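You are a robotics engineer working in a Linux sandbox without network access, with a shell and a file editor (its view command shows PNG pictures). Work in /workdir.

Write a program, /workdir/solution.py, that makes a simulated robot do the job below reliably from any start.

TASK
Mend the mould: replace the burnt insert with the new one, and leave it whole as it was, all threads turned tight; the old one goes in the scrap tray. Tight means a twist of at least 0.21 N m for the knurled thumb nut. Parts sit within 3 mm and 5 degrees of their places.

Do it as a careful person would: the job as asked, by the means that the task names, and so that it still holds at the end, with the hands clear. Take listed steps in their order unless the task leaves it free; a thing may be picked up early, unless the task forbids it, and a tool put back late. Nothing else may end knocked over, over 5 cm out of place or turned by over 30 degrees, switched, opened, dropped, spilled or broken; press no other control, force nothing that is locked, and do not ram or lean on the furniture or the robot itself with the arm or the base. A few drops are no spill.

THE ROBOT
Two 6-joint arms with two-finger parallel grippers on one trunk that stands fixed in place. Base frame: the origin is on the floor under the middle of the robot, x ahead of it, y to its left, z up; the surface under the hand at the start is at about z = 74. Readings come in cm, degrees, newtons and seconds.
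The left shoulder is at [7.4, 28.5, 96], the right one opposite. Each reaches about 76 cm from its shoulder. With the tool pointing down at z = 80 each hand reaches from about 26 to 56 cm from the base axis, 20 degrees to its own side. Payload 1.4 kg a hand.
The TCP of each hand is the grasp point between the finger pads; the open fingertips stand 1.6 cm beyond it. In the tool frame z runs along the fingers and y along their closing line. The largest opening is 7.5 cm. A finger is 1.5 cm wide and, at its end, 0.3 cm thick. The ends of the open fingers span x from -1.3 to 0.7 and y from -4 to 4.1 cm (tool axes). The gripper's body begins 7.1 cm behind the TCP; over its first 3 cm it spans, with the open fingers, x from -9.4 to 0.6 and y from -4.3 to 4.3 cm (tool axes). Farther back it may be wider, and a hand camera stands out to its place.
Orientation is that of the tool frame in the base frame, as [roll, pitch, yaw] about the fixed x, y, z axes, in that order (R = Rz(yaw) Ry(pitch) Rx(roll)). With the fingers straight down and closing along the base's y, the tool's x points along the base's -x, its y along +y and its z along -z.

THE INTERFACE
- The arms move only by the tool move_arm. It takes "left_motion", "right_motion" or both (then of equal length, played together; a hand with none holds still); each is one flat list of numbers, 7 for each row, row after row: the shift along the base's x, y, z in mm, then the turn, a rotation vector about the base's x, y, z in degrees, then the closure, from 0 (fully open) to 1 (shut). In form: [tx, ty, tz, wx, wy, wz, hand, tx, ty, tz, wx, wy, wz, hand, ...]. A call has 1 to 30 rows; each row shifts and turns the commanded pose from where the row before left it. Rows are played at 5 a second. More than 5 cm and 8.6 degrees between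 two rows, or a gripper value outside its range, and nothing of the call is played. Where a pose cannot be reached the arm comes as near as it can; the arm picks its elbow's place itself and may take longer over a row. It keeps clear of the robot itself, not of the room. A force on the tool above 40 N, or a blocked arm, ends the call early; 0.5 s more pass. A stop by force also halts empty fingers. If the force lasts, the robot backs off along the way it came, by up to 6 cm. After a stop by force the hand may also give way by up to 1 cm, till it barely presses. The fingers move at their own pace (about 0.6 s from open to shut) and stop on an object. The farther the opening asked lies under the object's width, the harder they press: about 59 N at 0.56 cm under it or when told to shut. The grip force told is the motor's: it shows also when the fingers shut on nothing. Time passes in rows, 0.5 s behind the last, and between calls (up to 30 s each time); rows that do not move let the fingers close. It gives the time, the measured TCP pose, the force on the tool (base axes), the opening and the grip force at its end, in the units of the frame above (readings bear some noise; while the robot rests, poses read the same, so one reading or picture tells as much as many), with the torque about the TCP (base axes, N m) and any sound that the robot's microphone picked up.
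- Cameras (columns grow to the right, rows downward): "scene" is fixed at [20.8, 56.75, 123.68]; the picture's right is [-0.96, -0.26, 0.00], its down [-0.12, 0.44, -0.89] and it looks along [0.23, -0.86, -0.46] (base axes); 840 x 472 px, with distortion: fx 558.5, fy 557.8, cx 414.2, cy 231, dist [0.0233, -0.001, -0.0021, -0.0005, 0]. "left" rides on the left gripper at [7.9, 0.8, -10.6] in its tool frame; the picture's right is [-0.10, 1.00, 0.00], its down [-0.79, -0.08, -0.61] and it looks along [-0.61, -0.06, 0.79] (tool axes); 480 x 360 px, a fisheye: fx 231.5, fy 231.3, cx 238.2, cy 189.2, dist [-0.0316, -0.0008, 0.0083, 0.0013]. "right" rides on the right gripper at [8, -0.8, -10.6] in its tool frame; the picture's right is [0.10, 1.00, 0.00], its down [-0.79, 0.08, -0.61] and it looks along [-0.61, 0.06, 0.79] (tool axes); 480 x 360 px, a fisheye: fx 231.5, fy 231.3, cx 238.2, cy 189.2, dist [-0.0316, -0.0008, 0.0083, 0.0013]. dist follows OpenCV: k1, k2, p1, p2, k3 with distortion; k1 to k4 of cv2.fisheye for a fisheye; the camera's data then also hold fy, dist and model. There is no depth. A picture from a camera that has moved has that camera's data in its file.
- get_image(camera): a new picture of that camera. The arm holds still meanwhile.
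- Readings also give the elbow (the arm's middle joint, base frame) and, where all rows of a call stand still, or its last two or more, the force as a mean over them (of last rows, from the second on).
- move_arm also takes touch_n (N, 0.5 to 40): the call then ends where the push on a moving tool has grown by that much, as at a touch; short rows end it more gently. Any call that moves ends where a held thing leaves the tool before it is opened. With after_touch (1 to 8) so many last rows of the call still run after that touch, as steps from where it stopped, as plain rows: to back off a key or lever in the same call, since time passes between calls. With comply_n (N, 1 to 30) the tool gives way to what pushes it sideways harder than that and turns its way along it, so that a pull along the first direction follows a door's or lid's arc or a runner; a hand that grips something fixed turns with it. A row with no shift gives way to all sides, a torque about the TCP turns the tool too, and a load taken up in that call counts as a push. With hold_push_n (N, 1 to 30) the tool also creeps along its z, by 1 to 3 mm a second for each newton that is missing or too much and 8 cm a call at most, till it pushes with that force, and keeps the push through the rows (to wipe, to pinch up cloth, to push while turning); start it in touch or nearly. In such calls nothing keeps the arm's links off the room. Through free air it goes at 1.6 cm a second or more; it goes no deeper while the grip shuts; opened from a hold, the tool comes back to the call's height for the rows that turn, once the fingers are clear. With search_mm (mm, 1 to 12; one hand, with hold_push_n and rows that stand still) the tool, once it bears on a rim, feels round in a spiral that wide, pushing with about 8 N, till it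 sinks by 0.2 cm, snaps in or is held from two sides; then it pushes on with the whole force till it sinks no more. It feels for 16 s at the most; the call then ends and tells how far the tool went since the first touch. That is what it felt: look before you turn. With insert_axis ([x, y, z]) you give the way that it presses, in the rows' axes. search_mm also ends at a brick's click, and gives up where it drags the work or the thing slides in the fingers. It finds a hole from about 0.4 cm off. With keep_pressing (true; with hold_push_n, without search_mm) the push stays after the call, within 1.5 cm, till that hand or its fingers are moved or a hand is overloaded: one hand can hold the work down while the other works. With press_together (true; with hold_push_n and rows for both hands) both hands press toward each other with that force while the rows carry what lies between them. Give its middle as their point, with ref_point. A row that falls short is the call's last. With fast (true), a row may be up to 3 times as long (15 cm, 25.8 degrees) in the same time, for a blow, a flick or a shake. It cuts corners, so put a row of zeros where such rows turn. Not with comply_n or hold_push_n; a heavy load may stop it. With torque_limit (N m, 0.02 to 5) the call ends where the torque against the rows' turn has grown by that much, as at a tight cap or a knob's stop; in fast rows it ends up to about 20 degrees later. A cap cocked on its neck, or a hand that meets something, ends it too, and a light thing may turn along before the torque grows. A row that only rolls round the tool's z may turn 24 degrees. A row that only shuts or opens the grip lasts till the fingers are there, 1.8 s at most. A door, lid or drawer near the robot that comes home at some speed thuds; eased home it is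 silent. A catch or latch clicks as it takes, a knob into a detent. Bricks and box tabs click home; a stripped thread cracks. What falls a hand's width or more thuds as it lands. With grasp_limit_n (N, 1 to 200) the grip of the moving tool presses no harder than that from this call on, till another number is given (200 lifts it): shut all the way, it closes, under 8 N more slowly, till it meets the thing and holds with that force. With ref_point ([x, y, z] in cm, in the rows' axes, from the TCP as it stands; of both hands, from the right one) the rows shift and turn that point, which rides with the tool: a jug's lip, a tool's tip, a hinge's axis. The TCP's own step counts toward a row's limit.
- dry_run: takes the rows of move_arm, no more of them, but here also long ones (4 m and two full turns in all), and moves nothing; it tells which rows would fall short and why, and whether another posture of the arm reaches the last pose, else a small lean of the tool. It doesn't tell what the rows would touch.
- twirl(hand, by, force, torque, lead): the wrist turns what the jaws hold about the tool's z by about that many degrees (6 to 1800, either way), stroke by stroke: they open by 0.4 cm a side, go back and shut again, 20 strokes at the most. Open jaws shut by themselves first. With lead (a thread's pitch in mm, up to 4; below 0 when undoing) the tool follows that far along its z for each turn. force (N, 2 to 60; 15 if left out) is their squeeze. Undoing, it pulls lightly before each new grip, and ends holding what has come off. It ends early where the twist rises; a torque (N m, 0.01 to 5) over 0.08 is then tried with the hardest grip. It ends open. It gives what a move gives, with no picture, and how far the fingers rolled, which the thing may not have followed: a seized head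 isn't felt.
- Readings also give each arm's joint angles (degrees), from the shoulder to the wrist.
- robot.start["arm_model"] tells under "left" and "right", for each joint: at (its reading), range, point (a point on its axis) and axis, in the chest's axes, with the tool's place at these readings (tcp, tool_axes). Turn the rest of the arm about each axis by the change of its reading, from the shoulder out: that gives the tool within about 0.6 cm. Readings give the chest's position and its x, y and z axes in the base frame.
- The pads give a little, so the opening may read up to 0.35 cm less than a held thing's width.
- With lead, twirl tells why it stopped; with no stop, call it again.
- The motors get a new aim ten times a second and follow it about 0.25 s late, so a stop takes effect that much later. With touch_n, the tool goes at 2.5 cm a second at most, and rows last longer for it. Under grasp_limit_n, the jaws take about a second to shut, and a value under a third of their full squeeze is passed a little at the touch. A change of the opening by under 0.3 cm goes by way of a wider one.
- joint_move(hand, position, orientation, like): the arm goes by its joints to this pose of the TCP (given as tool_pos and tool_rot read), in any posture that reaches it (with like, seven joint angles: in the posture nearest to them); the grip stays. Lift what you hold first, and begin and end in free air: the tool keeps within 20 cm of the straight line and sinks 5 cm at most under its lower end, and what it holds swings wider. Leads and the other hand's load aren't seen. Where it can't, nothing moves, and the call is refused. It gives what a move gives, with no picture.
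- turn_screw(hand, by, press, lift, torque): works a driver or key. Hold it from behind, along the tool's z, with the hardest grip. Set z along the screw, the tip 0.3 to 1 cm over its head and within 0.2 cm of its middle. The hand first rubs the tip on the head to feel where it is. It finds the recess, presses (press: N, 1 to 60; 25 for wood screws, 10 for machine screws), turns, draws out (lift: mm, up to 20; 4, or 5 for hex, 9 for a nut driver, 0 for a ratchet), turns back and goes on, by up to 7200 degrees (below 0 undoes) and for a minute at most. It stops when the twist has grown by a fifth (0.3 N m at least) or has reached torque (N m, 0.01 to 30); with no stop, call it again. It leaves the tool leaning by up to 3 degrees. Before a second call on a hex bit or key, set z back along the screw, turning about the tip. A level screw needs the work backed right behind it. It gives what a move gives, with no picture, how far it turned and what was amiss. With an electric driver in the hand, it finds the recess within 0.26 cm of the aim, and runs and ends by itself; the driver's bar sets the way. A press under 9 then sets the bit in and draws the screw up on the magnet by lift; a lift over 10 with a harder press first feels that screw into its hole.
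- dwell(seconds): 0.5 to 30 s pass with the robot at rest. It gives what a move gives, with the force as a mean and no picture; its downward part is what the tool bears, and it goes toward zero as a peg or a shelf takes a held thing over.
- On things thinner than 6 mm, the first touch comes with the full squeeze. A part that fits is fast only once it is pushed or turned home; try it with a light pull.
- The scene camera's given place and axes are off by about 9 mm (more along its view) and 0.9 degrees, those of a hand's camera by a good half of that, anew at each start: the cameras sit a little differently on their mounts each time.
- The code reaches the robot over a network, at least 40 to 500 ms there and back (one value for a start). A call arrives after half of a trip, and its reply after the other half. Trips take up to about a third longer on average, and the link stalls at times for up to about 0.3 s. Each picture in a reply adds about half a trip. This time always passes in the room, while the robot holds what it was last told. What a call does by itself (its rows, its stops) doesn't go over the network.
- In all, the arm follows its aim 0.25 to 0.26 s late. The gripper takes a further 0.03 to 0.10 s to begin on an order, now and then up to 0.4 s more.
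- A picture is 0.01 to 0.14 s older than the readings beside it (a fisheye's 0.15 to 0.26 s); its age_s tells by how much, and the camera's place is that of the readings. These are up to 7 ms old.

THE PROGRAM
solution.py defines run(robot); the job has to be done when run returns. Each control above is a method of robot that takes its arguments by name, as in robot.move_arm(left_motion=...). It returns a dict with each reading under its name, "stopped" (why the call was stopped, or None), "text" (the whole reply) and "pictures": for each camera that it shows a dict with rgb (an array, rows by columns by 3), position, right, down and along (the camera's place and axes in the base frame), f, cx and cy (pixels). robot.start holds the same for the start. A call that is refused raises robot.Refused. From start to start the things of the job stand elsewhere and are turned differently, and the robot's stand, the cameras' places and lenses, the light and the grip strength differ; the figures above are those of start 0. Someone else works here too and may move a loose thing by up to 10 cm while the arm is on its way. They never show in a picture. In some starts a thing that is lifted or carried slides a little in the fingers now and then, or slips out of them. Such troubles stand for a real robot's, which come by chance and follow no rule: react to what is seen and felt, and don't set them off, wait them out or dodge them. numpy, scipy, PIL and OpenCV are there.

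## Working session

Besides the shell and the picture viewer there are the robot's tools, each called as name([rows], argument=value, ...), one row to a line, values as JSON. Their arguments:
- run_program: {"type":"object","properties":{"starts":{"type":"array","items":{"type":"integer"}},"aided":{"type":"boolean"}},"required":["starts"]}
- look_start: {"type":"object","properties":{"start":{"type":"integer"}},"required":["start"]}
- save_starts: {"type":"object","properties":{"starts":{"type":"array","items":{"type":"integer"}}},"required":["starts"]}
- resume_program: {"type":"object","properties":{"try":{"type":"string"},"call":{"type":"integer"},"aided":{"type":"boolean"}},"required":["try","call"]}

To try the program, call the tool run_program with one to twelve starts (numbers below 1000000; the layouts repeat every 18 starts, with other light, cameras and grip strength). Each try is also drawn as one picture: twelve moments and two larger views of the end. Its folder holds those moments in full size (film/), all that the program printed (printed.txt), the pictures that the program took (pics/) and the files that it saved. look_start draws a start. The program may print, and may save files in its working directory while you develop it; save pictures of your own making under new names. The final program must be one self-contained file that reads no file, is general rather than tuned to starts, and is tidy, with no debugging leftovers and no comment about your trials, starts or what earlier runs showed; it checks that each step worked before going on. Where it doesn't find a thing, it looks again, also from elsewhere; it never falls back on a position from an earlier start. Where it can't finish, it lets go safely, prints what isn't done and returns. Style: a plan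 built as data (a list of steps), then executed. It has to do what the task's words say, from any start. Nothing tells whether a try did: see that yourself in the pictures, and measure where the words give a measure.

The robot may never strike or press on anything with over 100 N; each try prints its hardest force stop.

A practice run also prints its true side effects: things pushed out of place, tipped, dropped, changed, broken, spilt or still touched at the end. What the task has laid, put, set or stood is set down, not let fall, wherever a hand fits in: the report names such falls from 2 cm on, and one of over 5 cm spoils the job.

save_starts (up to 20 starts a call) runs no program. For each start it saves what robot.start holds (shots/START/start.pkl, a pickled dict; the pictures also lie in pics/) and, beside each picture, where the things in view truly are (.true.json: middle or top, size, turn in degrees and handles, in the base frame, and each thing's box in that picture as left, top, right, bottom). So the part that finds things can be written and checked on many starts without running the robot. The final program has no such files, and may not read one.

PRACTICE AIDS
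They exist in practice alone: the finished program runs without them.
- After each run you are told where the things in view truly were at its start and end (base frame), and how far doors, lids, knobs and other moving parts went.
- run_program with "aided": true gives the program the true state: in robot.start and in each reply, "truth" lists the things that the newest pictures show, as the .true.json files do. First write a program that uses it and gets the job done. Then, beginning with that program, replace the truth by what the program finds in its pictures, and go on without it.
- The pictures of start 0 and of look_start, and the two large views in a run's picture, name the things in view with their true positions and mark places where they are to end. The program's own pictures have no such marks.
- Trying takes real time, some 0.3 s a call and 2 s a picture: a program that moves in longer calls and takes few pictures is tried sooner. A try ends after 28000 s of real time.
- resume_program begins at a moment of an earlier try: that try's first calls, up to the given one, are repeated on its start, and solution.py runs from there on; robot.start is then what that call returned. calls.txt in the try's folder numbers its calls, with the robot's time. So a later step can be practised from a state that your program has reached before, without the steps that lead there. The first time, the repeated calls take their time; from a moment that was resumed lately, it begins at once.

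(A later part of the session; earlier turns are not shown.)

```bash
cd /workdir/dev; wc -l src/*.py; cat src/10_geometry.py
```

```text
  107 src/10_geometry.py
  235 src/20_vision.py
  162 src/30_shapes.py
  230 src/40_arm.py
  250 src/50_scene.py
  303 src/60_moves.py
  224 src/70_job.py
 1511 total
"""Mend the strap mould: change its burnt insert for the spare and close it up again.

The cameras on the hands find the parts by their colours and outlines. The mould, which is fixed,
serves as the reference that corrects the arms' readings. Units are cm, degrees and N m.
"""
import itertools
from collections import namedtuple

import cv2
import numpy as np
from scipy.spatial.transform import Rotation

# ---------------------------------------------------------------- geometry
# A pose is a 4 x 4 matrix, a step is a shift and a rotation vector. Most helpers take stacks.

RAD = np.pi / 180


def rot(vector):
    vector = np.asarray(vector, float)
    return Rotation.from_rotvec(vector.reshape(-1, 3), degrees=True).as_matrix().reshape(vector.shape + (3,))


def rotvec(matrix):
    return Rotation.from_matrix(matrix.reshape(-1, 3, 3)).as_rotvec(degrees=True).reshape(matrix.shape[:-1])


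def flipped(matrix):
    return np.swapaxes(matrix, -1, -2)


def pose(place=(0, 0, 0), axes=np.eye(3)):
    place = np.asarray(place, float)
    result = np.zeros(np.broadcast_shapes(place.shape[:-1], axes.shape[:-2]) + (4, 4))
    result[..., :3, :3], result[..., :3, 3], result[..., 3, 3] = axes, place, 1
    return result


def shift(x=0.0, y=0.0, z=0.0):
    return pose(np.stack(np.broadcast_arrays(x, y, z), -1))


def turn(axis, degrees):
    return pose(axes=rot(np.multiply.outer(degrees, np.eye(3)[axis])))


def spin(degrees):
    return turn(2, degrees)


def inverse(frame):
    axes = flipped(frame[..., :3, :3])
    return pose(-(axes @ frame[..., :3, 3:])[..., 0], axes)


def apply(frame, points):
    moved_points = np.atleast_2d(points) @ flipped(frame[..., :3, :3]) + frame[..., None, :3, 3]
    return moved_points if np.ndim(points) > 1 else moved_points[..., 0, :]


def nudged(frame, step):
    """The frame shifted by step[:3] and turned about its own origin by step[3:], in outer axes."""
    step = np.asarray(step, float)
    return pose(frame[..., :3, 3] + step[..., :3], rot(step[..., 3:]) @ frame[..., :3, :3])


def gap(frame, goal):
    """The step that takes frame to goal."""
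    return np.concatenate([goal[..., :3, 3] - frame[..., :3, 3],
                           rotvec(goal[..., :3, :3] @ flipped(frame[..., :3, :3]))], -1)


def heading(frame):
    """The direction of a frame, by its y axis."""
    return np.degrees(np.arctan2(-frame[..., 0, 1], frame[..., 1, 1]))


def lean(frame):
    return np.degrees(np.arccos(np.clip(frame[..., 2, 2], -1, 1)))


def wrap(degrees):
    return (degrees + 180) % 360 - 180


def norm(vector):
    return np.linalg.norm(vector, axis=-1)


def grid(*axes):
    return np.array(list(itertools.product(*axes)), float)


def span(half, step):
    count = int(round(half / step))
    return np.arange(-count, count + 1) * step


def combined(first, second):
    """Every pose of the first stack times every pose of the second."""
    return (np.reshape(first, (-1, 1, 4, 4)) @ np.reshape(second, (1, -1, 4, 4))).reshape(-1, 4, 4)


def hand_down(yaw=0.0, tilt=0.0):
    """Tool pose with the fingers down, the camera behind them as seen along yaw, and the
    wrist leaning towards the camera by tilt."""
    return spin(yaw) @ turn(1, -np.asarray(tilt, float)) @ np.diag([-1.0, 1.0, -1.0, 1.0])
```

```bash
cd /workdir/dev; cat src/30_shapes.py src/40_arm.py
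```

```text
# ---------------------------------------------------------------- shapes of the parts and the hand
# Each part's origin lies in the middle of its underside, z up. The mould's y runs along its
# bar; an insert's x points from its body to its heel. Heights count from the table.

TABLE_Z, FULL_OPENING = 74.0, 7.5
SEAT_Z, BLOCK_Z, BAR_Z, NUT_Z, STUD_TIP_Z = 2.0, 4.0, 4.27, 5.07, 6.12
STUD_Y, POCKET_X, POCKET_Y = 12.8, 3.1, 7.5
NUT_RADIUS, NUT_HEIGHT, NUT_COLLAR = 1.42, 2.11, 0.76
PITCH, THREAD_LENGTH = 0.125, 0.76
PINCH = shift(0.15, 0, -0.85)


class Shape:
    """Edges that show in pictures and boxes that fill the body. A part that is handled also has
    its width between the jaws, the tool poses that grip it, and the turns that leave it alike."""

    def __init__(self, edges, boxes, width=None, grips=None, alike=(0,)):
        self.edges, self.boxes = np.vstack(edges), np.array(boxes, float)
        self.width, self.grips, self.alike = width, grips, spin(np.array(alike, float))
        self.pieces = np.array([grid(x, y, box[4:]) for box in self.boxes
                                for x in self.cuts(*box[:2]) for y in self.cuts(*box[2:4])])
        self.points = np.unique(self.pieces.reshape(-1, 3), axis=0)
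        self.middle = (self.points.min(0) + self.points.max(0)) / 2
        inside = grid(*[(0.15, 0.5, 0.85)] * 3)
        self.filling = np.vstack([piece[0] + inside * (piece[-1] - piece[0]) for piece in self.pieces])

    @staticmethod
    def cuts(low, high):
        marks = np.linspace(low, high, int(np.ceil((high - low) / 4)) + 1)
        return list(zip(marks, marks[1:]))

    def visible(self, frame, eye, others=()):
        """Edge samples that neither the body nor the other things hide from the eye."""
        edges = self.edges[~behind(self.edges[:, :3], apply(inverse(frame), eye), self.boxes)]
        return edges[~hidden(apply(frame, edges[:, :3]), eye, others)]


def hidden(points, eye, things):
    """Which points of the world the things hide from the eye."""
    result = np.zeros(len(points), bool)
    for thing in things:
        back = inverse(thing.pose)
        result |= behind(apply(back, points), apply(back, eye), thing.shape.boxes)
    return result


def grips_round(centre, yaws, tilts, distance=0.0):
    """Tool poses that pinch a part at some distance from a centre, coming from many directions."""
    return shift(*centre) @ hand_down(*grid(yaws, tilts).T) @ shift(z=-distance) @ PINCH


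def insert_shape(marks):
    edges = [rectangle(-2.3, 1.3, -1.61, 1.61, 4.0, 6, 6), line((2.3, -1.6, 2.27), (2.3, 1.6, 2.27), 5),
             rectangle(-2.3, 2.3, -1.6, 1.6, 0.0, 4, 3)]
    for y in (-1.6, 1.6):
        edges += [line((1.3, y, 2.27), (2.3, y, 2.27), 2, 0.3), line((-2.3, y, 0), (-2.3, y, 4), 4, 0.15),
                  line((1.3, y, 2.27), (1.3, y, 4), 2, 0.3), line((2.3, y, 0), (2.3, y, 2.27), 2, 0.3)]
    if marks:
        edges += [circle((-1.19, 0, 4.0), 0.57, 10), rectangle(-0.21, 0.9, -1.19, 1.19, 4.0, 1, 4)]
    return Shape(edges, [(-2.3, 1.3, -1.6, 1.6, 0, 4.0), (1.2, 2.3, -1.6, 1.6, 0, 2.27)],
                 3.2, grips_round((-0.45, 0, 2.0), (0, 180), np.arange(-16, 45, 6), 1.2))


def mould_shape():
    edges = [rectangle(-7.4, 7.4, -15.18, 15.18, 1.95, 14, 28), rectangle(-5.89, 5.89, -11.2, 11.2, BLOCK_Z, 14, 22)]
    boxes = [(-7.4, 7.4, -15.18, 15.18, 0, 1.95), (-5.89, 5.89, -11.2, 11.2, 0, BLOCK_Z), (7.4, 9.6, -9, 9, 0, 1.7)]
    for end in (-1, 1):
        edges.append(line((-2, end * 14.77, BAR_Z), (2, end * 14.77, BAR_Z), 4))
        boxes += [(-2, 2, *sorted((end * 11.2, end * 14.77)), 0, BAR_Z),
                  (-0.4, 0.4, end * STUD_Y - 0.4, end * STUD_Y + 0.4, 0, STUD_TIP_Z)]
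        for side in (-1, 1):
            edges += [circle((side * 5.8, end * 13.5, 2.56), 0.22, 6),
                      line((side * 2, end * 11.2, BAR_Z), (side * 2, end * 14.77, BAR_Z), 4)]
    return Shape(edges, boxes)


def nut_shape():
    edges = [circle((0, 0, NUT_HEIGHT), NUT_RADIUS, 32), circle((0, 0, NUT_HEIGHT), 0.43, 12),
             circle((0, 0, NUT_COLLAR), NUT_RADIUS, 32)]
    head = [(-x, x, -y, y, NUT_COLLAR, NUT_HEIGHT) for x, y in ((1.36, 0.5), (1.03, 1.03), (0.5, 1.36))]
    return Shape(edges, head + [(-0.7, 0.7, -0.7, 0.7, 0, NUT_COLLAR)], 2.8,
                 grips_round((0, 0, NUT_HEIGHT - 0.65), [0], (10, 15, 20, 25, 30)), wrap(np.arange(0, 360, 15)))


def tray_shape():
    sides = [moved(spin(angle), line((-6, 6, z), (6, 6, z), 12, 0.14)) for angle in (0, 90, 180, 270) for z in (0.2, 3)]
    return Shape(sides, [(-6, 6, -6, 6, 0, 0.4), (-6, -5.7, -6, 6, 0, 3), (5.7, 6, -6, 6, 0, 3),
                         (-6, 6, -6, -5.7, 0, 3), (-6, 6, 5.7, 6, 0, 3)])


MOULD, NUT, TRAY = mould_shape(), nut_shape(), tray_shape()
INSERT, BURNT = insert_shape(True), insert_shape(False)
BAR = Shape([rectangle(-1.65, 1.65, -14.6, 14.6, 0.8, 5, 30), rectangle(-0.58, 0.58, -8.44, 8.44, 4.0, 4, 16),
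             line((-0.58, -8.44, 0.8), (0.58, -8.44, 0.8), 3), line((-0.58, 8.44, 0.8), (0.58, 8.44, 0.8), 3)],
            [(-1.65, 1.65, -14.6, 14.6, 0, 0.8), (-0.58, 0.58, -8.44, 8.44, 0, 4.0)],
            1.16, grips_round((0, 0, 2.95), (90, -90), (-4, 2, 8, 14, 20)), (0, 180))
POCKETS = [shift(side * POCKET_X, row * POCKET_Y, SEAT_Z) @ spin(0 if side < 0 else 180)
           for side in (-1, 1) for row in (-1, 0, 1)]
STAND = Shape([np.zeros((0, 6))], [(-10, 16, -46, 46, 0, 13)])

# Outlines of the right hand's shut fingers in tool axes: the side that the finger opens to,
# the corners, and the samples between them. The left hand is the mirror image.
FINGER_OUTLINES = [
    (-1, [(0.34, -2.52, -6.43), (0.61, -2.36, -5.01), (0.67, -0.72, -1.23), (0.60, -0.26, 1.53),
          (0.58, -0.02, 1.71), (-0.71, 0.06, 1.38), (-4.35, -0.15, -2.93)], [6, 10, 8, 1, 3, 14]),
    (1, [(-4.40, 0.17, -3.11), (-0.68, 0.01, 1.46), (0.59, 0.06, 1.60), (0.63, 0.30, 1.55),
         (0.65, 0.78, -1.17), (0.66, 2.53, -5.39), (0.62, 2.55, -5.90)], [14, 3, 1, 8, 10, 3]),
    (-1, [(0.66, 1.0, -6.36), (0.68, 3.2, -6.37)], [8]),
]
FINGER_PIECES = [
    [(0.65, 0, 1.6), (0.65, 0.3, 1.6), (-0.7, 0, 1.5), (-0.7, 0.3, 1.5),
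     (0.65, 0, -1.2), (0.65, 0.78, -1.2), (-2.9, 0, -1.2), (-2.9, 0.4, -1.2)],
    [(0.65, 0, -1.2), (0.65, 0.78, -1.2), (-2.9, 0, -1.2), (0.65, 2.55, -5.2),
     (-7.0, 0, -5.4), (0.65, 0, -7.2), (0.65, 2.55, -7.2), (-7.0, 2.55, -7.2)],
]


def finger_edges(side, width):
    edges = []
    for way, corners, counts in FINGER_OUTLINES:
        corners = np.array(corners) + (0, way * width / 2, 0)
        for start, end, count in zip(corners, corners[1:], counts):
            edges.append(line(start, end, count, 0.15 if count > 3 else 0.3))
    edges = np.vstack(edges if width > 7 else edges[:-1])
    return edges * (1, -1, 1, -1, 1, -1) if side == "left" else edges


def gripper_pieces(side, width):
    """Convex pieces, as points in tool axes, that cover what the hand's camera sees of the hand."""
    mirror = (1, -1 if side == "left" else 1, 1)
    pieces = [(np.array(piece) + (0, width / 2, 0)) * (1, way, 1) for piece in FINGER_PIECES for way in (-1, 1)]
    pieces.append(grid((0.7, -1), np.linspace(-2.5, 3.7, 5) - width / 2, (-6.35, -8)))
    pieces += [grid((0.7, -4), (y, y + 2.2), (-7.5, -12)) for y in (-4.4, -2.2, 0, 2.2)]
    return [piece * mirror for piece in pieces]


def hand_points(width):
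    """Points in tool axes that cover the fingers, the gripper's body and the camera."""
    near = [(0.65, 0.3, 1.6), (0.65, 0.8, -1.2), (0.65, 2.5, -5.3)]
    far = [(0.65, 0.3, 1.6), (-0.7, 0.3, 1.5), (-4.4, 0.5, -3.0), (-9.4, 0.5, -5.6)]
    finger = np.vstack([np.linspace(a, b, 6) for edge in (near, far) for a, b in zip(edge, edge[1:])])
    finger = np.vstack([finger + (0, width / 2, 0), finger[-18:-6] * (1, 0, 1) + (0, width / 2, 0)])
    body = grid(np.linspace(-9.4, 0.7, 5), np.linspace(-4.4, 4.4, 5), [-7.0])
    wrist = grid((-11, 0), (-4.5, 4.5), (-14, -21, -28))
    camera = grid((7.2, 9, 10.7), (-2.2, 0, 2.2), [-9.8])
    return np.vstack([finger, finger * (1, -1, 1), body, wrist, camera])


def find_camera_mount(side, shots):
    """The camera's pose in tool axes, from pictures (view, jaw opening) of the fingers.
    Each view comes with its eye at the nominal mount."""
    nominal = shots[0][0].eye
    for view, _ in shots:
        view.eye = np.eye(4)
    guess = inverse(nominal)
    steps = grid(*[span(1.2, 0.15)] * 3, [0], [0], [0])
    view, width = shots[0]
    start = best_poses(view, finger_edges(side, width), nudged(guess, steps), 1.5, 1, signed=True)[0][1]
    sights = [(view, lambda _, width=width: finger_edges(side, width)) for view, width in shots]
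    fit = fit_edges(sights, start, guess, [0.5] * 3 + [0.35] * 3, signed=True)
    fit.pose = inverse(fit.pose)
    return fit
# ---------------------------------------------------------------- the arms


class Trouble(Exception):
    """A step did not work out."""


class Link:
    """The robot and its latest readings."""

    def __init__(self, robot):
        self.robot, self.reply = robot, robot.start

    def call(self, control, **arguments):
        try:
            reply = getattr(self.robot, control)(**arguments)
        except self.robot.Refused as refusal:
            raise Trouble(f"{control} was refused: {refusal}") from refusal
        if "left_tool_pos" in reply:
            self.reply = reply
        return reply

    def view(self, camera):
        return View(self.call("get_image", camera=camera)["pictures"][camera])


class Chain:
    """An arm's kinematics as its motors tell them."""

    def __init__(self, start, side):
        model = start["arm_model"][side]
        chest = pose(start["chest position"], np.array(start["chest axes"]).T)
        self.used = [i for i, axis in enumerate(model["axis"]) if norm(axis) > 0.5]
        self.zero = np.array(model["at"])[self.used]
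        self.low, self.high = (np.array(model["range"])[self.used] + (2.5, -2.5)).T
        self.points = apply(chest, np.array(model["point"])[self.used])
        self.axes = np.array([chest[:3, :3] @ model["axis"][i] / norm(model["axis"][i]) for i in self.used])
        self.tool = chest @ pose(model["tcp"], Rotation.from_matrix(np.array(model["tool_axes"]).T).as_matrix())

    def forward(self, joints):
        """The tool's pose, and its change per degree of each joint."""
        turns = rot(self.axes * (joints - self.zero)[..., None])
        links = pose(self.points - (turns @ self.points[..., None])[..., 0], turns)
        frames = np.stack(list(itertools.accumulate(np.moveaxis(links, -3, 0), np.matmul)), -3)
        axes = (frames[..., :3, :3] @ self.axes[..., None])[..., 0]
        points = (frames[..., :3, :3] @ self.points[..., None])[..., 0] + frames[..., :3, 3]
        tool = frames[..., -1, :, :] @ self.tool
        return tool, flipped(np.concatenate([np.cross(axes, tool[..., None, :3, 3] - points) * RAD, axes], -1))

    def bearing(self, frame):
        """The direction from the shoulder to a frame's origin."""
        return np.degrees(np.arctan2(frame[..., 1, 3] - self.points[0, 1], frame[..., 0, 3] - self.points[0, 0]))

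    def roll(self, frame):
        return wrap(heading(frame) - self.bearing(frame))

    def solve(self, goals, seeds=None):
        """Joint angles for a stack of tool poses, and the degrees that each leaves to the nearest
        joint limit or, at half weight, to the stretched elbow (below 0 if out of reach)."""
        if seeds is None:
            seeds = np.tile([0.0, 45, 70, 55, 90, 0], (len(goals), 1))
            seeds[:, [0, 5]] = np.c_[self.bearing(goals), self.roll(goals)] * np.sign(self.axes[[0, 5], 2])
        joints, weight = np.clip(seeds, self.low, self.high), np.array([1, 1, 1, 0.3, 0.3, 0.3])
        open_ones = np.arange(len(goals))
        for _ in range(12):
            tools, slopes = self.forward(joints[open_ones])
            miss = gap(tools, goals[open_ones]) * weight
            off = norm(miss) > 0.02
            open_ones, miss, slopes = open_ones[off], miss[off], slopes[off] * weight[:, None]
            if not off.any():
                break
            step = np.linalg.solve(flipped(slopes) @ slopes + 1e-4 * np.eye(6), flipped(slopes) @ miss[..., None])
            step = step[..., 0] * np.minimum(1, 25 / np.abs(step).max(1))
            joints[open_ones] = np.clip(joints[open_ones] + step, self.low, self.high)
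        slack = np.minimum(np.minimum(joints - self.low, self.high - joints).min(1) + 2.5, (joints[:, 2] - 18) / 2)
        slack[open_ones] = -99
        return joints, slack


class Misreading:
    """How far the tool truly lies from its reading: a Gaussian process over the arm's postures,
    learnt from sightings of the mould."""

    SMOOTH = np.diag([0.15] * 3 + [0.25] * 3) ** 2
    PLAY = np.diag([0.08, 0.14, 0.06, 0.15, 0.15, 0.2]) ** 2

    def __init__(self, chain):
        self.chain, self.seen = chain, []
        self.tilting = np.linalg.inv(chain.forward(np.array([0, 35, 80, 60, 90, 0]))[1])[:, 3:]
        self.postures = self.weights = self.trend = None

    def features(self, joints):
        """The errors that offset joints, a tilted wrist, a bent hand or a misjudged mould would give."""
        tools, slopes = self.chain.forward(joints)
        in_tool = np.zeros_like(slopes)
        in_tool[:, :3, :3], in_tool[:, 3:, 3:] = 0.1 * tools[:, :3, :3], 0.3 * tools[:, :3, :3]
        fixed = np.broadcast_to(np.diag([0.8] * 3 + [1.5] * 3), slopes.shape)
        swivel = np.c_[np.cross((0, 0, RAD), tools[:, :3, 3] - (45, 0, 0)), np.tile((0, 0, 1), (len(tools), 1))]
        return np.concatenate([slopes * 0.7, slopes @ self.tilting * 2.0, in_tool, fixed, 3 * swivel[..., None]], -1)

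    def likeness(self, joints, scale):
        return np.exp(-(norm(joints[:, None] - self.postures) / scale) ** 2)

    def learn(self, joints, error, spread):
        self.seen = [entry for entry in self.seen if norm(entry[0] - joints) > 5][-50:] + [(joints, error, spread)]
        self.postures = np.array([entry[0] for entry in self.seen])
        features = self.features(self.postures).reshape(6 * len(self.seen), -1)
        matrix = features @ features.T + np.kron(self.likeness(self.postures, 40), self.SMOOTH)
        for i, entry in enumerate(self.seen):
            matrix[6 * i:6 * i + 6, 6 * i:6 * i + 6] += entry[2] + self.PLAY
        weights = np.linalg.solve(matrix, np.concatenate([entry[1] for entry in self.seen]))
        self.weights, self.trend = weights.reshape(-1, 6), features.T @ weights

    def at(self, joints):
        if not self.seen:
            return np.zeros_like(joints)
        play = self.likeness(joints, 25)[:, -1:] * (self.PLAY @ self.weights[-1])
        return self.features(joints) @ self.trend + self.likeness(joints, 40) @ self.weights @ self.SMOOTH + play


def circling(radius, rows, per_turn):
    """Level steps on a spiral that winds in from radius to nothing."""
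    angle, size = np.arange(rows + 1) * 2 * np.pi / per_turn, np.linspace(radius, 0, rows + 1)
    return np.c_[size * np.cos(angle), size * np.sin(angle), np.zeros((rows + 1, 4))]


class Arm:
    """One arm, moved in true poses. aim is its commanded pose, and lead is how far that must lie
    beyond a wanted reading to make up for the sag. load is the thing in its hand, and hold that
    thing's pose in tool axes."""

    def __init__(self, link, side):
        self.link, self.side = link, side
        self.outward = 1 if side == "left" else -1
        self.chain = Chain(link.robot.start, side)
        self.misreading = Misreading(self.chain)
        self.mount = inverse(self.reading) @ View(link.robot.start["pictures"][side]).eye
        self.aim, self.lead = self.reading, np.zeros(6)
        self.opening = min(self.width, FULL_OPENING)
        self.load = self.hold = None

    def read(self, name):
        return np.array(self.link.reply[f"{self.side}_{name}"], float)

    @property
    def reading(self):
        return pose(self.read("tool_pos"), Rotation.from_euler("xyz", self.read("tool_rot"), degrees=True).as_matrix())

    @property
    def joints(self):
        return self.read("joint angles")[self.chain.used]

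    @property
    def width(self):
        return float(self.read("width"))

    @property
    def tool(self):
        return nudged(self.reading, self.misreading.at(self.joints[None])[0])

    def slack(self, goals):
        joints = self.chain.solve(goals)[0]
        return self.chain.solve(nudged(goals, -self.misreading.at(joints)), joints)[1]

    def aims(self, goals):
        """The commands that bring the tool to true poses, or as near as the joints allow."""
        goals = np.reshape(goals, (-1, 4, 4))
        joints = self.chain.solve(goals)[0]
        joints = self.chain.solve(nudged(goals, -self.misreading.at(joints)), joints)[0]
        readings = nudged(goals, -self.misreading.at(joints))
        joints, slack = self.chain.solve(readings, joints)
        return nudged(np.where(slack[:, None, None] > -99, readings, self.chain.forward(joints)[0]), self.lead)

    def view(self):
        """A picture from the hand's camera, placed in the world, with the gripper masked out."""
        view, tool = self.link.view(self.side), self.tool
        view.eye = tool @ self.mount
        view.free &= ~view.cover([apply(tool, piece) for piece in gripper_pieces(self.side, self.width)], 1)
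        return view

    def calibrate(self):
        """Find the camera's place on the hand from the outline of the fingers."""
        shots = []
        for width in (3.0, FULL_OPENING):
            self.play([width])
            view = self.link.view(self.side)
            view.eye = inverse(self.reading) @ view.eye
            shots.insert(0, (view, self.width))
        fit = find_camera_mount(self.side, shots)
        if fit.share > 0.7:
            self.mount = fit.pose
        return fit.share > 0.7

    def play(self, aims, pace=3.0, twist=8.0, **options):
        """Command the aims one after the other, in rows of at most pace cm and twist degrees.
        A number among them is a new opening of the jaws. Tells why the arm stopped early, or None."""
        rows = []
        for aim in aims:
            if np.isscalar(aim):
                self.opening, aim = float(np.clip(aim, 0, FULL_OPENING)), self.aim
            step = gap(self.aim, aim)
            count = int(np.ceil(max(norm(step[:3]) / pace, norm(step[3:]) / twist, 1)))
            rows += [np.r_[step[:3] * 10 / count, step[3:] / count, 1 - self.opening / FULL_OPENING]] * count
            self.aim = aim
        for first in range(0, len(rows), 30):
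            motion = {f"{self.side}_motion": np.concatenate(rows[first:first + 30]).tolist()}
            reply = self.link.call("move_arm", **motion, **options)
            if reply["stopped"] or "out of reach" in reply["text"]:
                self.aim, self.lead = self.reading, np.zeros(6)
                return reply["stopped"] or "could not reach its goal"
        return None

    def move(self, aims, pace=3.0, twist=8.0, **options):
        """Play aims where nothing should stop the arm or take its load."""
        stopped = self.play(aims, pace, twist, **options)
        if self.load and self.width < self.load.shape.width - 0.5:
            lost, self.load = self.load, None
            lost.pose, lost.fitted = None, False
            raise Trouble(f"the {lost.name} slipped out of the fingers")
        if stopped:
            raise Trouble(f"the {self.side} arm {stopped}")

    def settle(self, goal, within=0.1, tries=3):
        """Come to a true pose in free air. Small circles shake the joints loose from their friction."""
        for _ in range(tries):
            self.move(nudged(self.aims(goal)[0], circling(0.45, 10, 4)), 1.5)
            miss = gap(self.tool, goal)
            self.lead = np.clip(self.lead + 0.8 * miss, -2, 2)
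            if norm(miss[:2]) < within and abs(miss[2]) < 2 * within and norm(miss[3:]) < 5 * within:
                break
```

```bash
cd /workdir/dev; cat src/50_scene.py
```

```text
# ---------------------------------------------------------------- what is known of the bench


class Thing:
    """A part. Its pose is None while unknown; home is its place in the mould's axes, and fitted
    tells that it sits in the mould."""

    def __init__(self, name, shape, colour, home=None):
        self.name, self.shape, self.colour, self.home = name, shape, colour, home
        self.pose, self.fitted = None, False

    def pieces(self):
        return apply(self.pose, self.shape.pieces)


class Heights:
    """A height map of the bench, for keeping the hand and its load clear of things."""

    CELL, CORNER, SIZE = 0.25, np.array([5.0, -80.0]), (360, 580)
    FLOOR = np.dstack([*(np.indices(SIZE) * CELL + CORNER[:, None, None]), np.full(SIZE, TABLE_Z)])

    def __init__(self, things, unseen, margin, least=0.0):
        """Where no table was seen, something may stand that is the taller the wider it is."""
        depth = cv2.distanceTransform(unseen.astype(np.uint8), cv2.DIST_L2, 3) * self.CELL
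        tops = TABLE_Z + np.maximum(np.minimum(3.5 + 1.8 * depth, 27) * unseen, least).astype(np.float32)
        pieces = [piece for thing in things for piece in thing.pieces()]
        drawn = np.zeros(self.SIZE, np.float32)
        for piece in sorted(pieces, key=lambda piece: piece[:, 2].max()):
            cv2.fillConvexPoly(drawn, self.outline(piece), float(piece[:, 2].max()))
        disc = cv2.getStructuringElement(cv2.MORPH_ELLIPSE, (2 * round(margin / self.CELL) + 1,) * 2)
        self.tops = cv2.dilate(np.maximum(tops, drawn), disc)

    @classmethod
    def cells(cls, points):
        cells = np.clip(np.round((points[..., :2] - cls.CORNER) / cls.CELL), 0, np.array(cls.SIZE) - 1).astype(int)
        return cells[..., 0], cells[..., 1]

    @classmethod
    def outline(cls, points):
        return cv2.convexHull(np.stack(cls.cells(points)[::-1], -1).astype(np.int32))

    def headroom(self, points):
        return (points[..., 2] - self.tops[self.cells(points)]).min(-1)

    def elbowroom(self, points):
        """The least level distance from points to anything that stands on the table."""
        bare = (self.tops < TABLE_Z + 0.2).astype(np.uint8)
        return cv2.distanceTransform(bare, cv2.DIST_L2, 3)[self.cells(points)].min(-1) * self.CELL


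class Scene:
    """The things of the job, and the part of the table that was seen to be bare."""

    def __init__(self):
        self.mould, self.stand = Thing("mould", MOULD, "steel"), Thing("robot's stand", STAND, None)
        self.stand.pose = shift(z=TABLE_Z)
        self.bar = Thing("clamp bar", BAR, "blue", shift(z=BAR_Z))
        self.nuts = [Thing(f"{name} nut", NUT, "brass", shift(0, end * STUD_Y, NUT_Z))
                     for name, end in (("right", -1), ("left", 1))]
        self.inserts = [Thing("insert", INSERT, "steel", pocket) for pocket in POCKETS]
        self.burnt, self.spare = Thing("burnt insert", BURNT, "soot"), Thing("new insert", INSERT, "steel")
        self.tray = Thing("scrap tray", TRAY, "red")
        self.bare = np.zeros(Heights.SIZE, bool)

    def things(self, but=()):
        everything = [self.mould, self.bar, *self.nuts, *self.inserts, self.burnt, self.spare, self.tray]
        return [thing for thing in everything if thing.pose is not None and thing not in but]

    def named(self, name):
        return next(thing for thing in (self.bar, *self.nuts, self.burnt, self.spare, self.tray) if thing.name == name)

    def put_home(self, thing, rise=0.0):
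        thing.pose, thing.fitted = self.mould.pose @ thing.home @ shift(z=rise), True

    def heights(self, but, margin, least=0.0):
        return Heights([self.stand, *self.things(but)], ~self.bare, margin, least)

    def set_mould(self, frame):
        self.mould.pose = frame
        for thing in (self.bar, *self.nuts, *self.inserts):
            self.put_home(thing)

    def mould_edges(self, view):
        """The visible edges of the mould and all that is fitted to it, in the mould's axes."""
        parts = [thing for thing in self.things() if thing.fitted or thing is self.mould]
        return np.vstack([moved(inverse(self.mould.pose) @ part.pose,
                                part.shape.visible(part.pose, view.eye[:3, 3], self.things([part]))) for part in parts])

    def find_mould(self, view):
        """The mould as this view shows it, found by its blue bar, or None."""
        best = Fit(None)
        for points in self.blobs(view, view.colours["blue"], TABLE_Z + BAR_Z + 1.5, 15, 400):
            direction = np.linalg.eigh(np.cov(points[:, :2].T))[1][:, 1]
            yaw = (np.degrees(np.arctan2(direction[1], direction[0]))) % 180 - 90
            self.set_mould(shift(*points[:, :2].mean(0), TABLE_Z) @ spin(yaw))
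            edges, (x, y, z, yaw) = self.mould_edges(view), grid(span(2, 0.5), span(9, 0.5), span(2, 1), span(4, 2)).T
            for _, start in best_poses(view, edges[::3], self.mould.pose @ shift(x, y, z) @ spin(yaw), 2.0, 6):
                fit = fit_edges([(view, lambda _: edges)], start, start, [3] * 3 + [5] * 3, (7, 5, 4, 3, 2, 1.5))
                best = max(best, fit, key=lambda fit: fit.merit)
        for thing in self.things():
            thing.pose = None
        return best if best.share > 0.7 and best.count > 120 else None

    def sight_mould(self, view):
        """The known mould as this view shows it, or None."""
        edges, frame, best = self.mould_edges(view), self.mould.pose, Fit(None)
        for swing, step in ((1.5, 0.5), (7.5, 0.75)):
            steps = grid([0], [0], span(swing / 6, 1), span(swing, step), span(swing, step), span(swing * 0.7, 2))
            poses = view.eye @ nudged(np.eye(4), steps) @ inverse(view.eye) @ frame
            for _, start in best_poses(view, edges[::2], poses, 1.5, 2 if swing < 2 else 4):
                fit = fit_edges([(view, lambda _: edges)], start, frame, [2] * 3 + [4] * 3)
                best = max(best, fit, key=lambda fit: fit.merit)
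            if best.share > 0.72:
                break
        return best if best.share > 0.62 and best.count > 70 else None

    def spot_burnt(self, view):
        """Tell the burnt insert from the sound ones by its dark top. False if that is not clear."""
        tops = [view.pixels(apply(insert.pose, grid(span(1.3, 0.26) - 0.5, span(1.3, 0.26), [4])))
                for insert in self.inserts]
        light = np.array([np.median(view.lookup(view.rgb, at)[view.shows(at)].mean(1))
                          if view.shows(at).mean() > 0.5 else np.nan for at in tops])
        if np.isfinite(light).sum() < 3 or np.nanmin(light) > 0.5 * np.sort(light)[1]:
            return False
        self.burnt.home = self.spare.home = self.inserts.pop(np.nanargmin(light)).home
        self.put_home(self.burnt)
        return True

    def covered(self, view, but=(), margin=2):
        return view.cover([piece for thing in self.things(but) for piece in thing.pieces()], margin)

    def map_table(self, view, held):
        """Note where this view shows that nothing unknown stands."""
        known = (view.colours["table"] | self.covered(view, [held], 4)) & view.free
        if held:
            known &= ~view.cover(held.pieces(), 3)
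        steep = norm(Heights.FLOOR[..., :2] - view.eye[:2, 3]) < 1.5 * (view.eye[2, 3] - TABLE_Z)
        self.bare |= widened(view.lookup(known, view.pixels(Heights.FLOOR)) & steep, -2)

    def vacant(self, view, thing, frame):
        """Whether the table looks bare where the thing would stand at frame. Notes it if not."""
        ground = apply(frame, thing.shape.points)
        patch = cv2.fillConvexPoly(np.zeros(Heights.SIZE, np.uint8), Heights.outline(ground), 1)
        at = view.pixels(Heights.FLOOR[widened(patch, 2)])
        seen = view.shows(at) & ~view.lookup(self.covered(view, margin=5), at)
        if (seen & ~view.lookup(view.colours["table"], at)).sum() * Heights.CELL ** 2 < 1.5:
            return True
        self.bare &= ~widened(patch, 4)
        return False

    @staticmethod
    def blobs(view, mask, z, least, most):
        """Patches of a mask, as points at height z, that cover least to most cm2 of the bench."""
        count, labels = cv2.connectedComponents((widened(widened(mask, -1), 2) & view.free).astype(np.uint8))
        found = []
        for label in np.flatnonzero(np.bincount(labels.ravel())[1:] > 25) + 1:
            points = view.on_level(np.argwhere(labels == label)[:, ::-1], z)
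            area = cv2.contourArea(cv2.convexHull(points[:, :2].astype(np.float32)))
            x, y = points[:, :2].mean(0)
            if least < area < most and 17 < x < 75 and abs(y) < 70:
                found.append(points)
        return found

    def colour_share(self, view, thing, frame):
        """The share of the thing's colour in its outline at frame, or None if that is mostly hidden."""
        points = apply(frame, thing.shape.filling)
        at = view.pixels(points)
        shown = view.shows(at) & ~hidden(points, view.eye[:3, 3], self.things([thing]))
        return view.lookup(view.colours[thing.colour], at[shown]).mean() if shown.mean() > 0.2 else None

    def best_fit(self, view, thing, starts, sigma):
        """The best fit of a thing's edges from several starts that also has the thing's colour."""
        others, best = self.things([thing]), Fit(None)
        for start in starts:
            edges = thing.shape.visible(start, view.eye[:3, 3], others)
            fit = fit_edges([(view, lambda _: edges)], start, start, sigma)
            if fit.merit > best.merit and (self.colour_share(view, thing, fit.pose) or 0) > 0.55:
                best = fit
        return best

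    def likely_poses(self, view, thing, frames, reach, keep):
        """The best supported poses within a level reach of any of the frames."""
        slides, found = shift(*grid(*[span(reach, reach / 6)] * 2).T), []
        for frame in frames:
            edges = thing.shape.visible(frame, view.eye[:3, 3])
            found += best_poses(view, edges, slides @ frame, 1.5, 1)
        return [frame for _, frame in sorted(found, key=lambda entry: -entry[0])[:keep]]

    def ground(self, thing):
        """The height of what a loose thing stands on."""
        if thing is not self.tray and self.tray.pose is not None:
            return TABLE_Z + 0.4 * (np.abs(apply(inverse(self.tray.pose), thing.pose[:3, 3])[:2]).max() < 6)
        return TABLE_Z

    def locate(self, view, thing):
        """Find a loose thing in a view, at its last place or elsewhere on the table. True if seen."""
        best, shape = Fit(None), thing.shape
        sigma = (1, 1, 0.08, 0.3, 0.3, 8) if view.sure else (1, 1, 0.3, 0.8, 0.8, 8)
        if thing.pose is not None:
            yaws = heading(thing.pose) + (np.zeros(1) if shape is NUT else span(8, 4))
            frames = shift(*thing.pose[:2, 3], self.ground(thing)) @ spin(yaws)
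            best = self.best_fit(view, thing, self.likely_poses(view, thing, frames, 1.2, 2), sigma)
        if best.share < 0.8:
            size = np.prod(np.ptp(shape.points, axis=0)[:2])
            mask = view.colours[thing.colour] & ~self.covered(view, [thing])
            yaws = [0] if shape is NUT else np.arange(0, {TRAY: 90, BAR: 180}.get(shape, 360), 4 if size > 50 else 10)
            for points in self.blobs(view, mask, TABLE_Z + shape.middle[2], 0.4 * size, 5 * size):
                frames = shift(*points[:, :2].mean(0), TABLE_Z) @ spin(np.array(yaws))
                starts = self.likely_poses(view, thing, frames, np.sqrt(size) / 5 + 0.6, 5)
                best = max(best, self.best_fit(view, thing, starts, sigma), key=lambda fit: fit.merit)
        if best.share < 0.55 or best.count < 16:
            return False
        thing.pose = best.pose
        return True

    def keep_track(self, view, held):
        """Look for the loose things that are missing or no longer where they were."""
        for thing in (self.tray, self.spare, self.bar, self.burnt, *self.nuts):
            if thing is not held and not thing.fitted and (thing is not self.burnt or thing.home is not None):
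                if thing.pose is not None:
                    share = self.colour_share(view, thing, thing.pose)
                    if share is None or share > 0.25:
                        continue
                    thing.pose = None
                self.locate(view, thing)

    def measure_hold(self, view, arm):
        """See how the load lies between the fingers, where it can only slide and swing. True if seen."""
        thing, eye = arm.load, view.eye
        view.eye = arm.mount
        x, z, swing = grid(span(0.9, 0.15), span(0.9, 0.15), span(15, 3)).T
        edges = thing.shape.visible(arm.hold, arm.mount[:3, 3])
        best = Fit(None)
        for start in [arm.hold] + [frame for _, frame in best_poses(
                view, edges, shift(x, 0, z) @ turn(1, swing) @ arm.hold, 1.2, 2)]:
            fit = fit_edges([(view, lambda frame: thing.shape.visible(frame, arm.mount[:3, 3]))],
                            start, arm.hold, (0.5, 0.15, 0.5, 1.0, 6, 1.0), (3, 2, 1.5))
            best = max(best, fit, key=lambda fit: fit.merit)
        view.eye = eye
        if best.share > 0.55:
            arm.hold = best.pose
        return best.share > 0.55

    def measure_rise(self, view, thing):
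        """The step from a part's home in the mould to where the view shows it, or None."""
        home = self.mould.pose @ thing.home
        edges = thing.shape.visible(home, view.eye[:3, 3], self.things([thing]))
        starts = [frame for _, frame in best_poses(view, edges, shift(z=np.arange(-0.2, 2.2, 0.05)) @ home, 1.2, 3)]
        fit = self.best_fit(view, thing, starts, (0.06, 0.06, 0.5, 1.5, 1.5, 1.5))
        return gap(home, fit.pose) if fit.share > 0.55 else None
```

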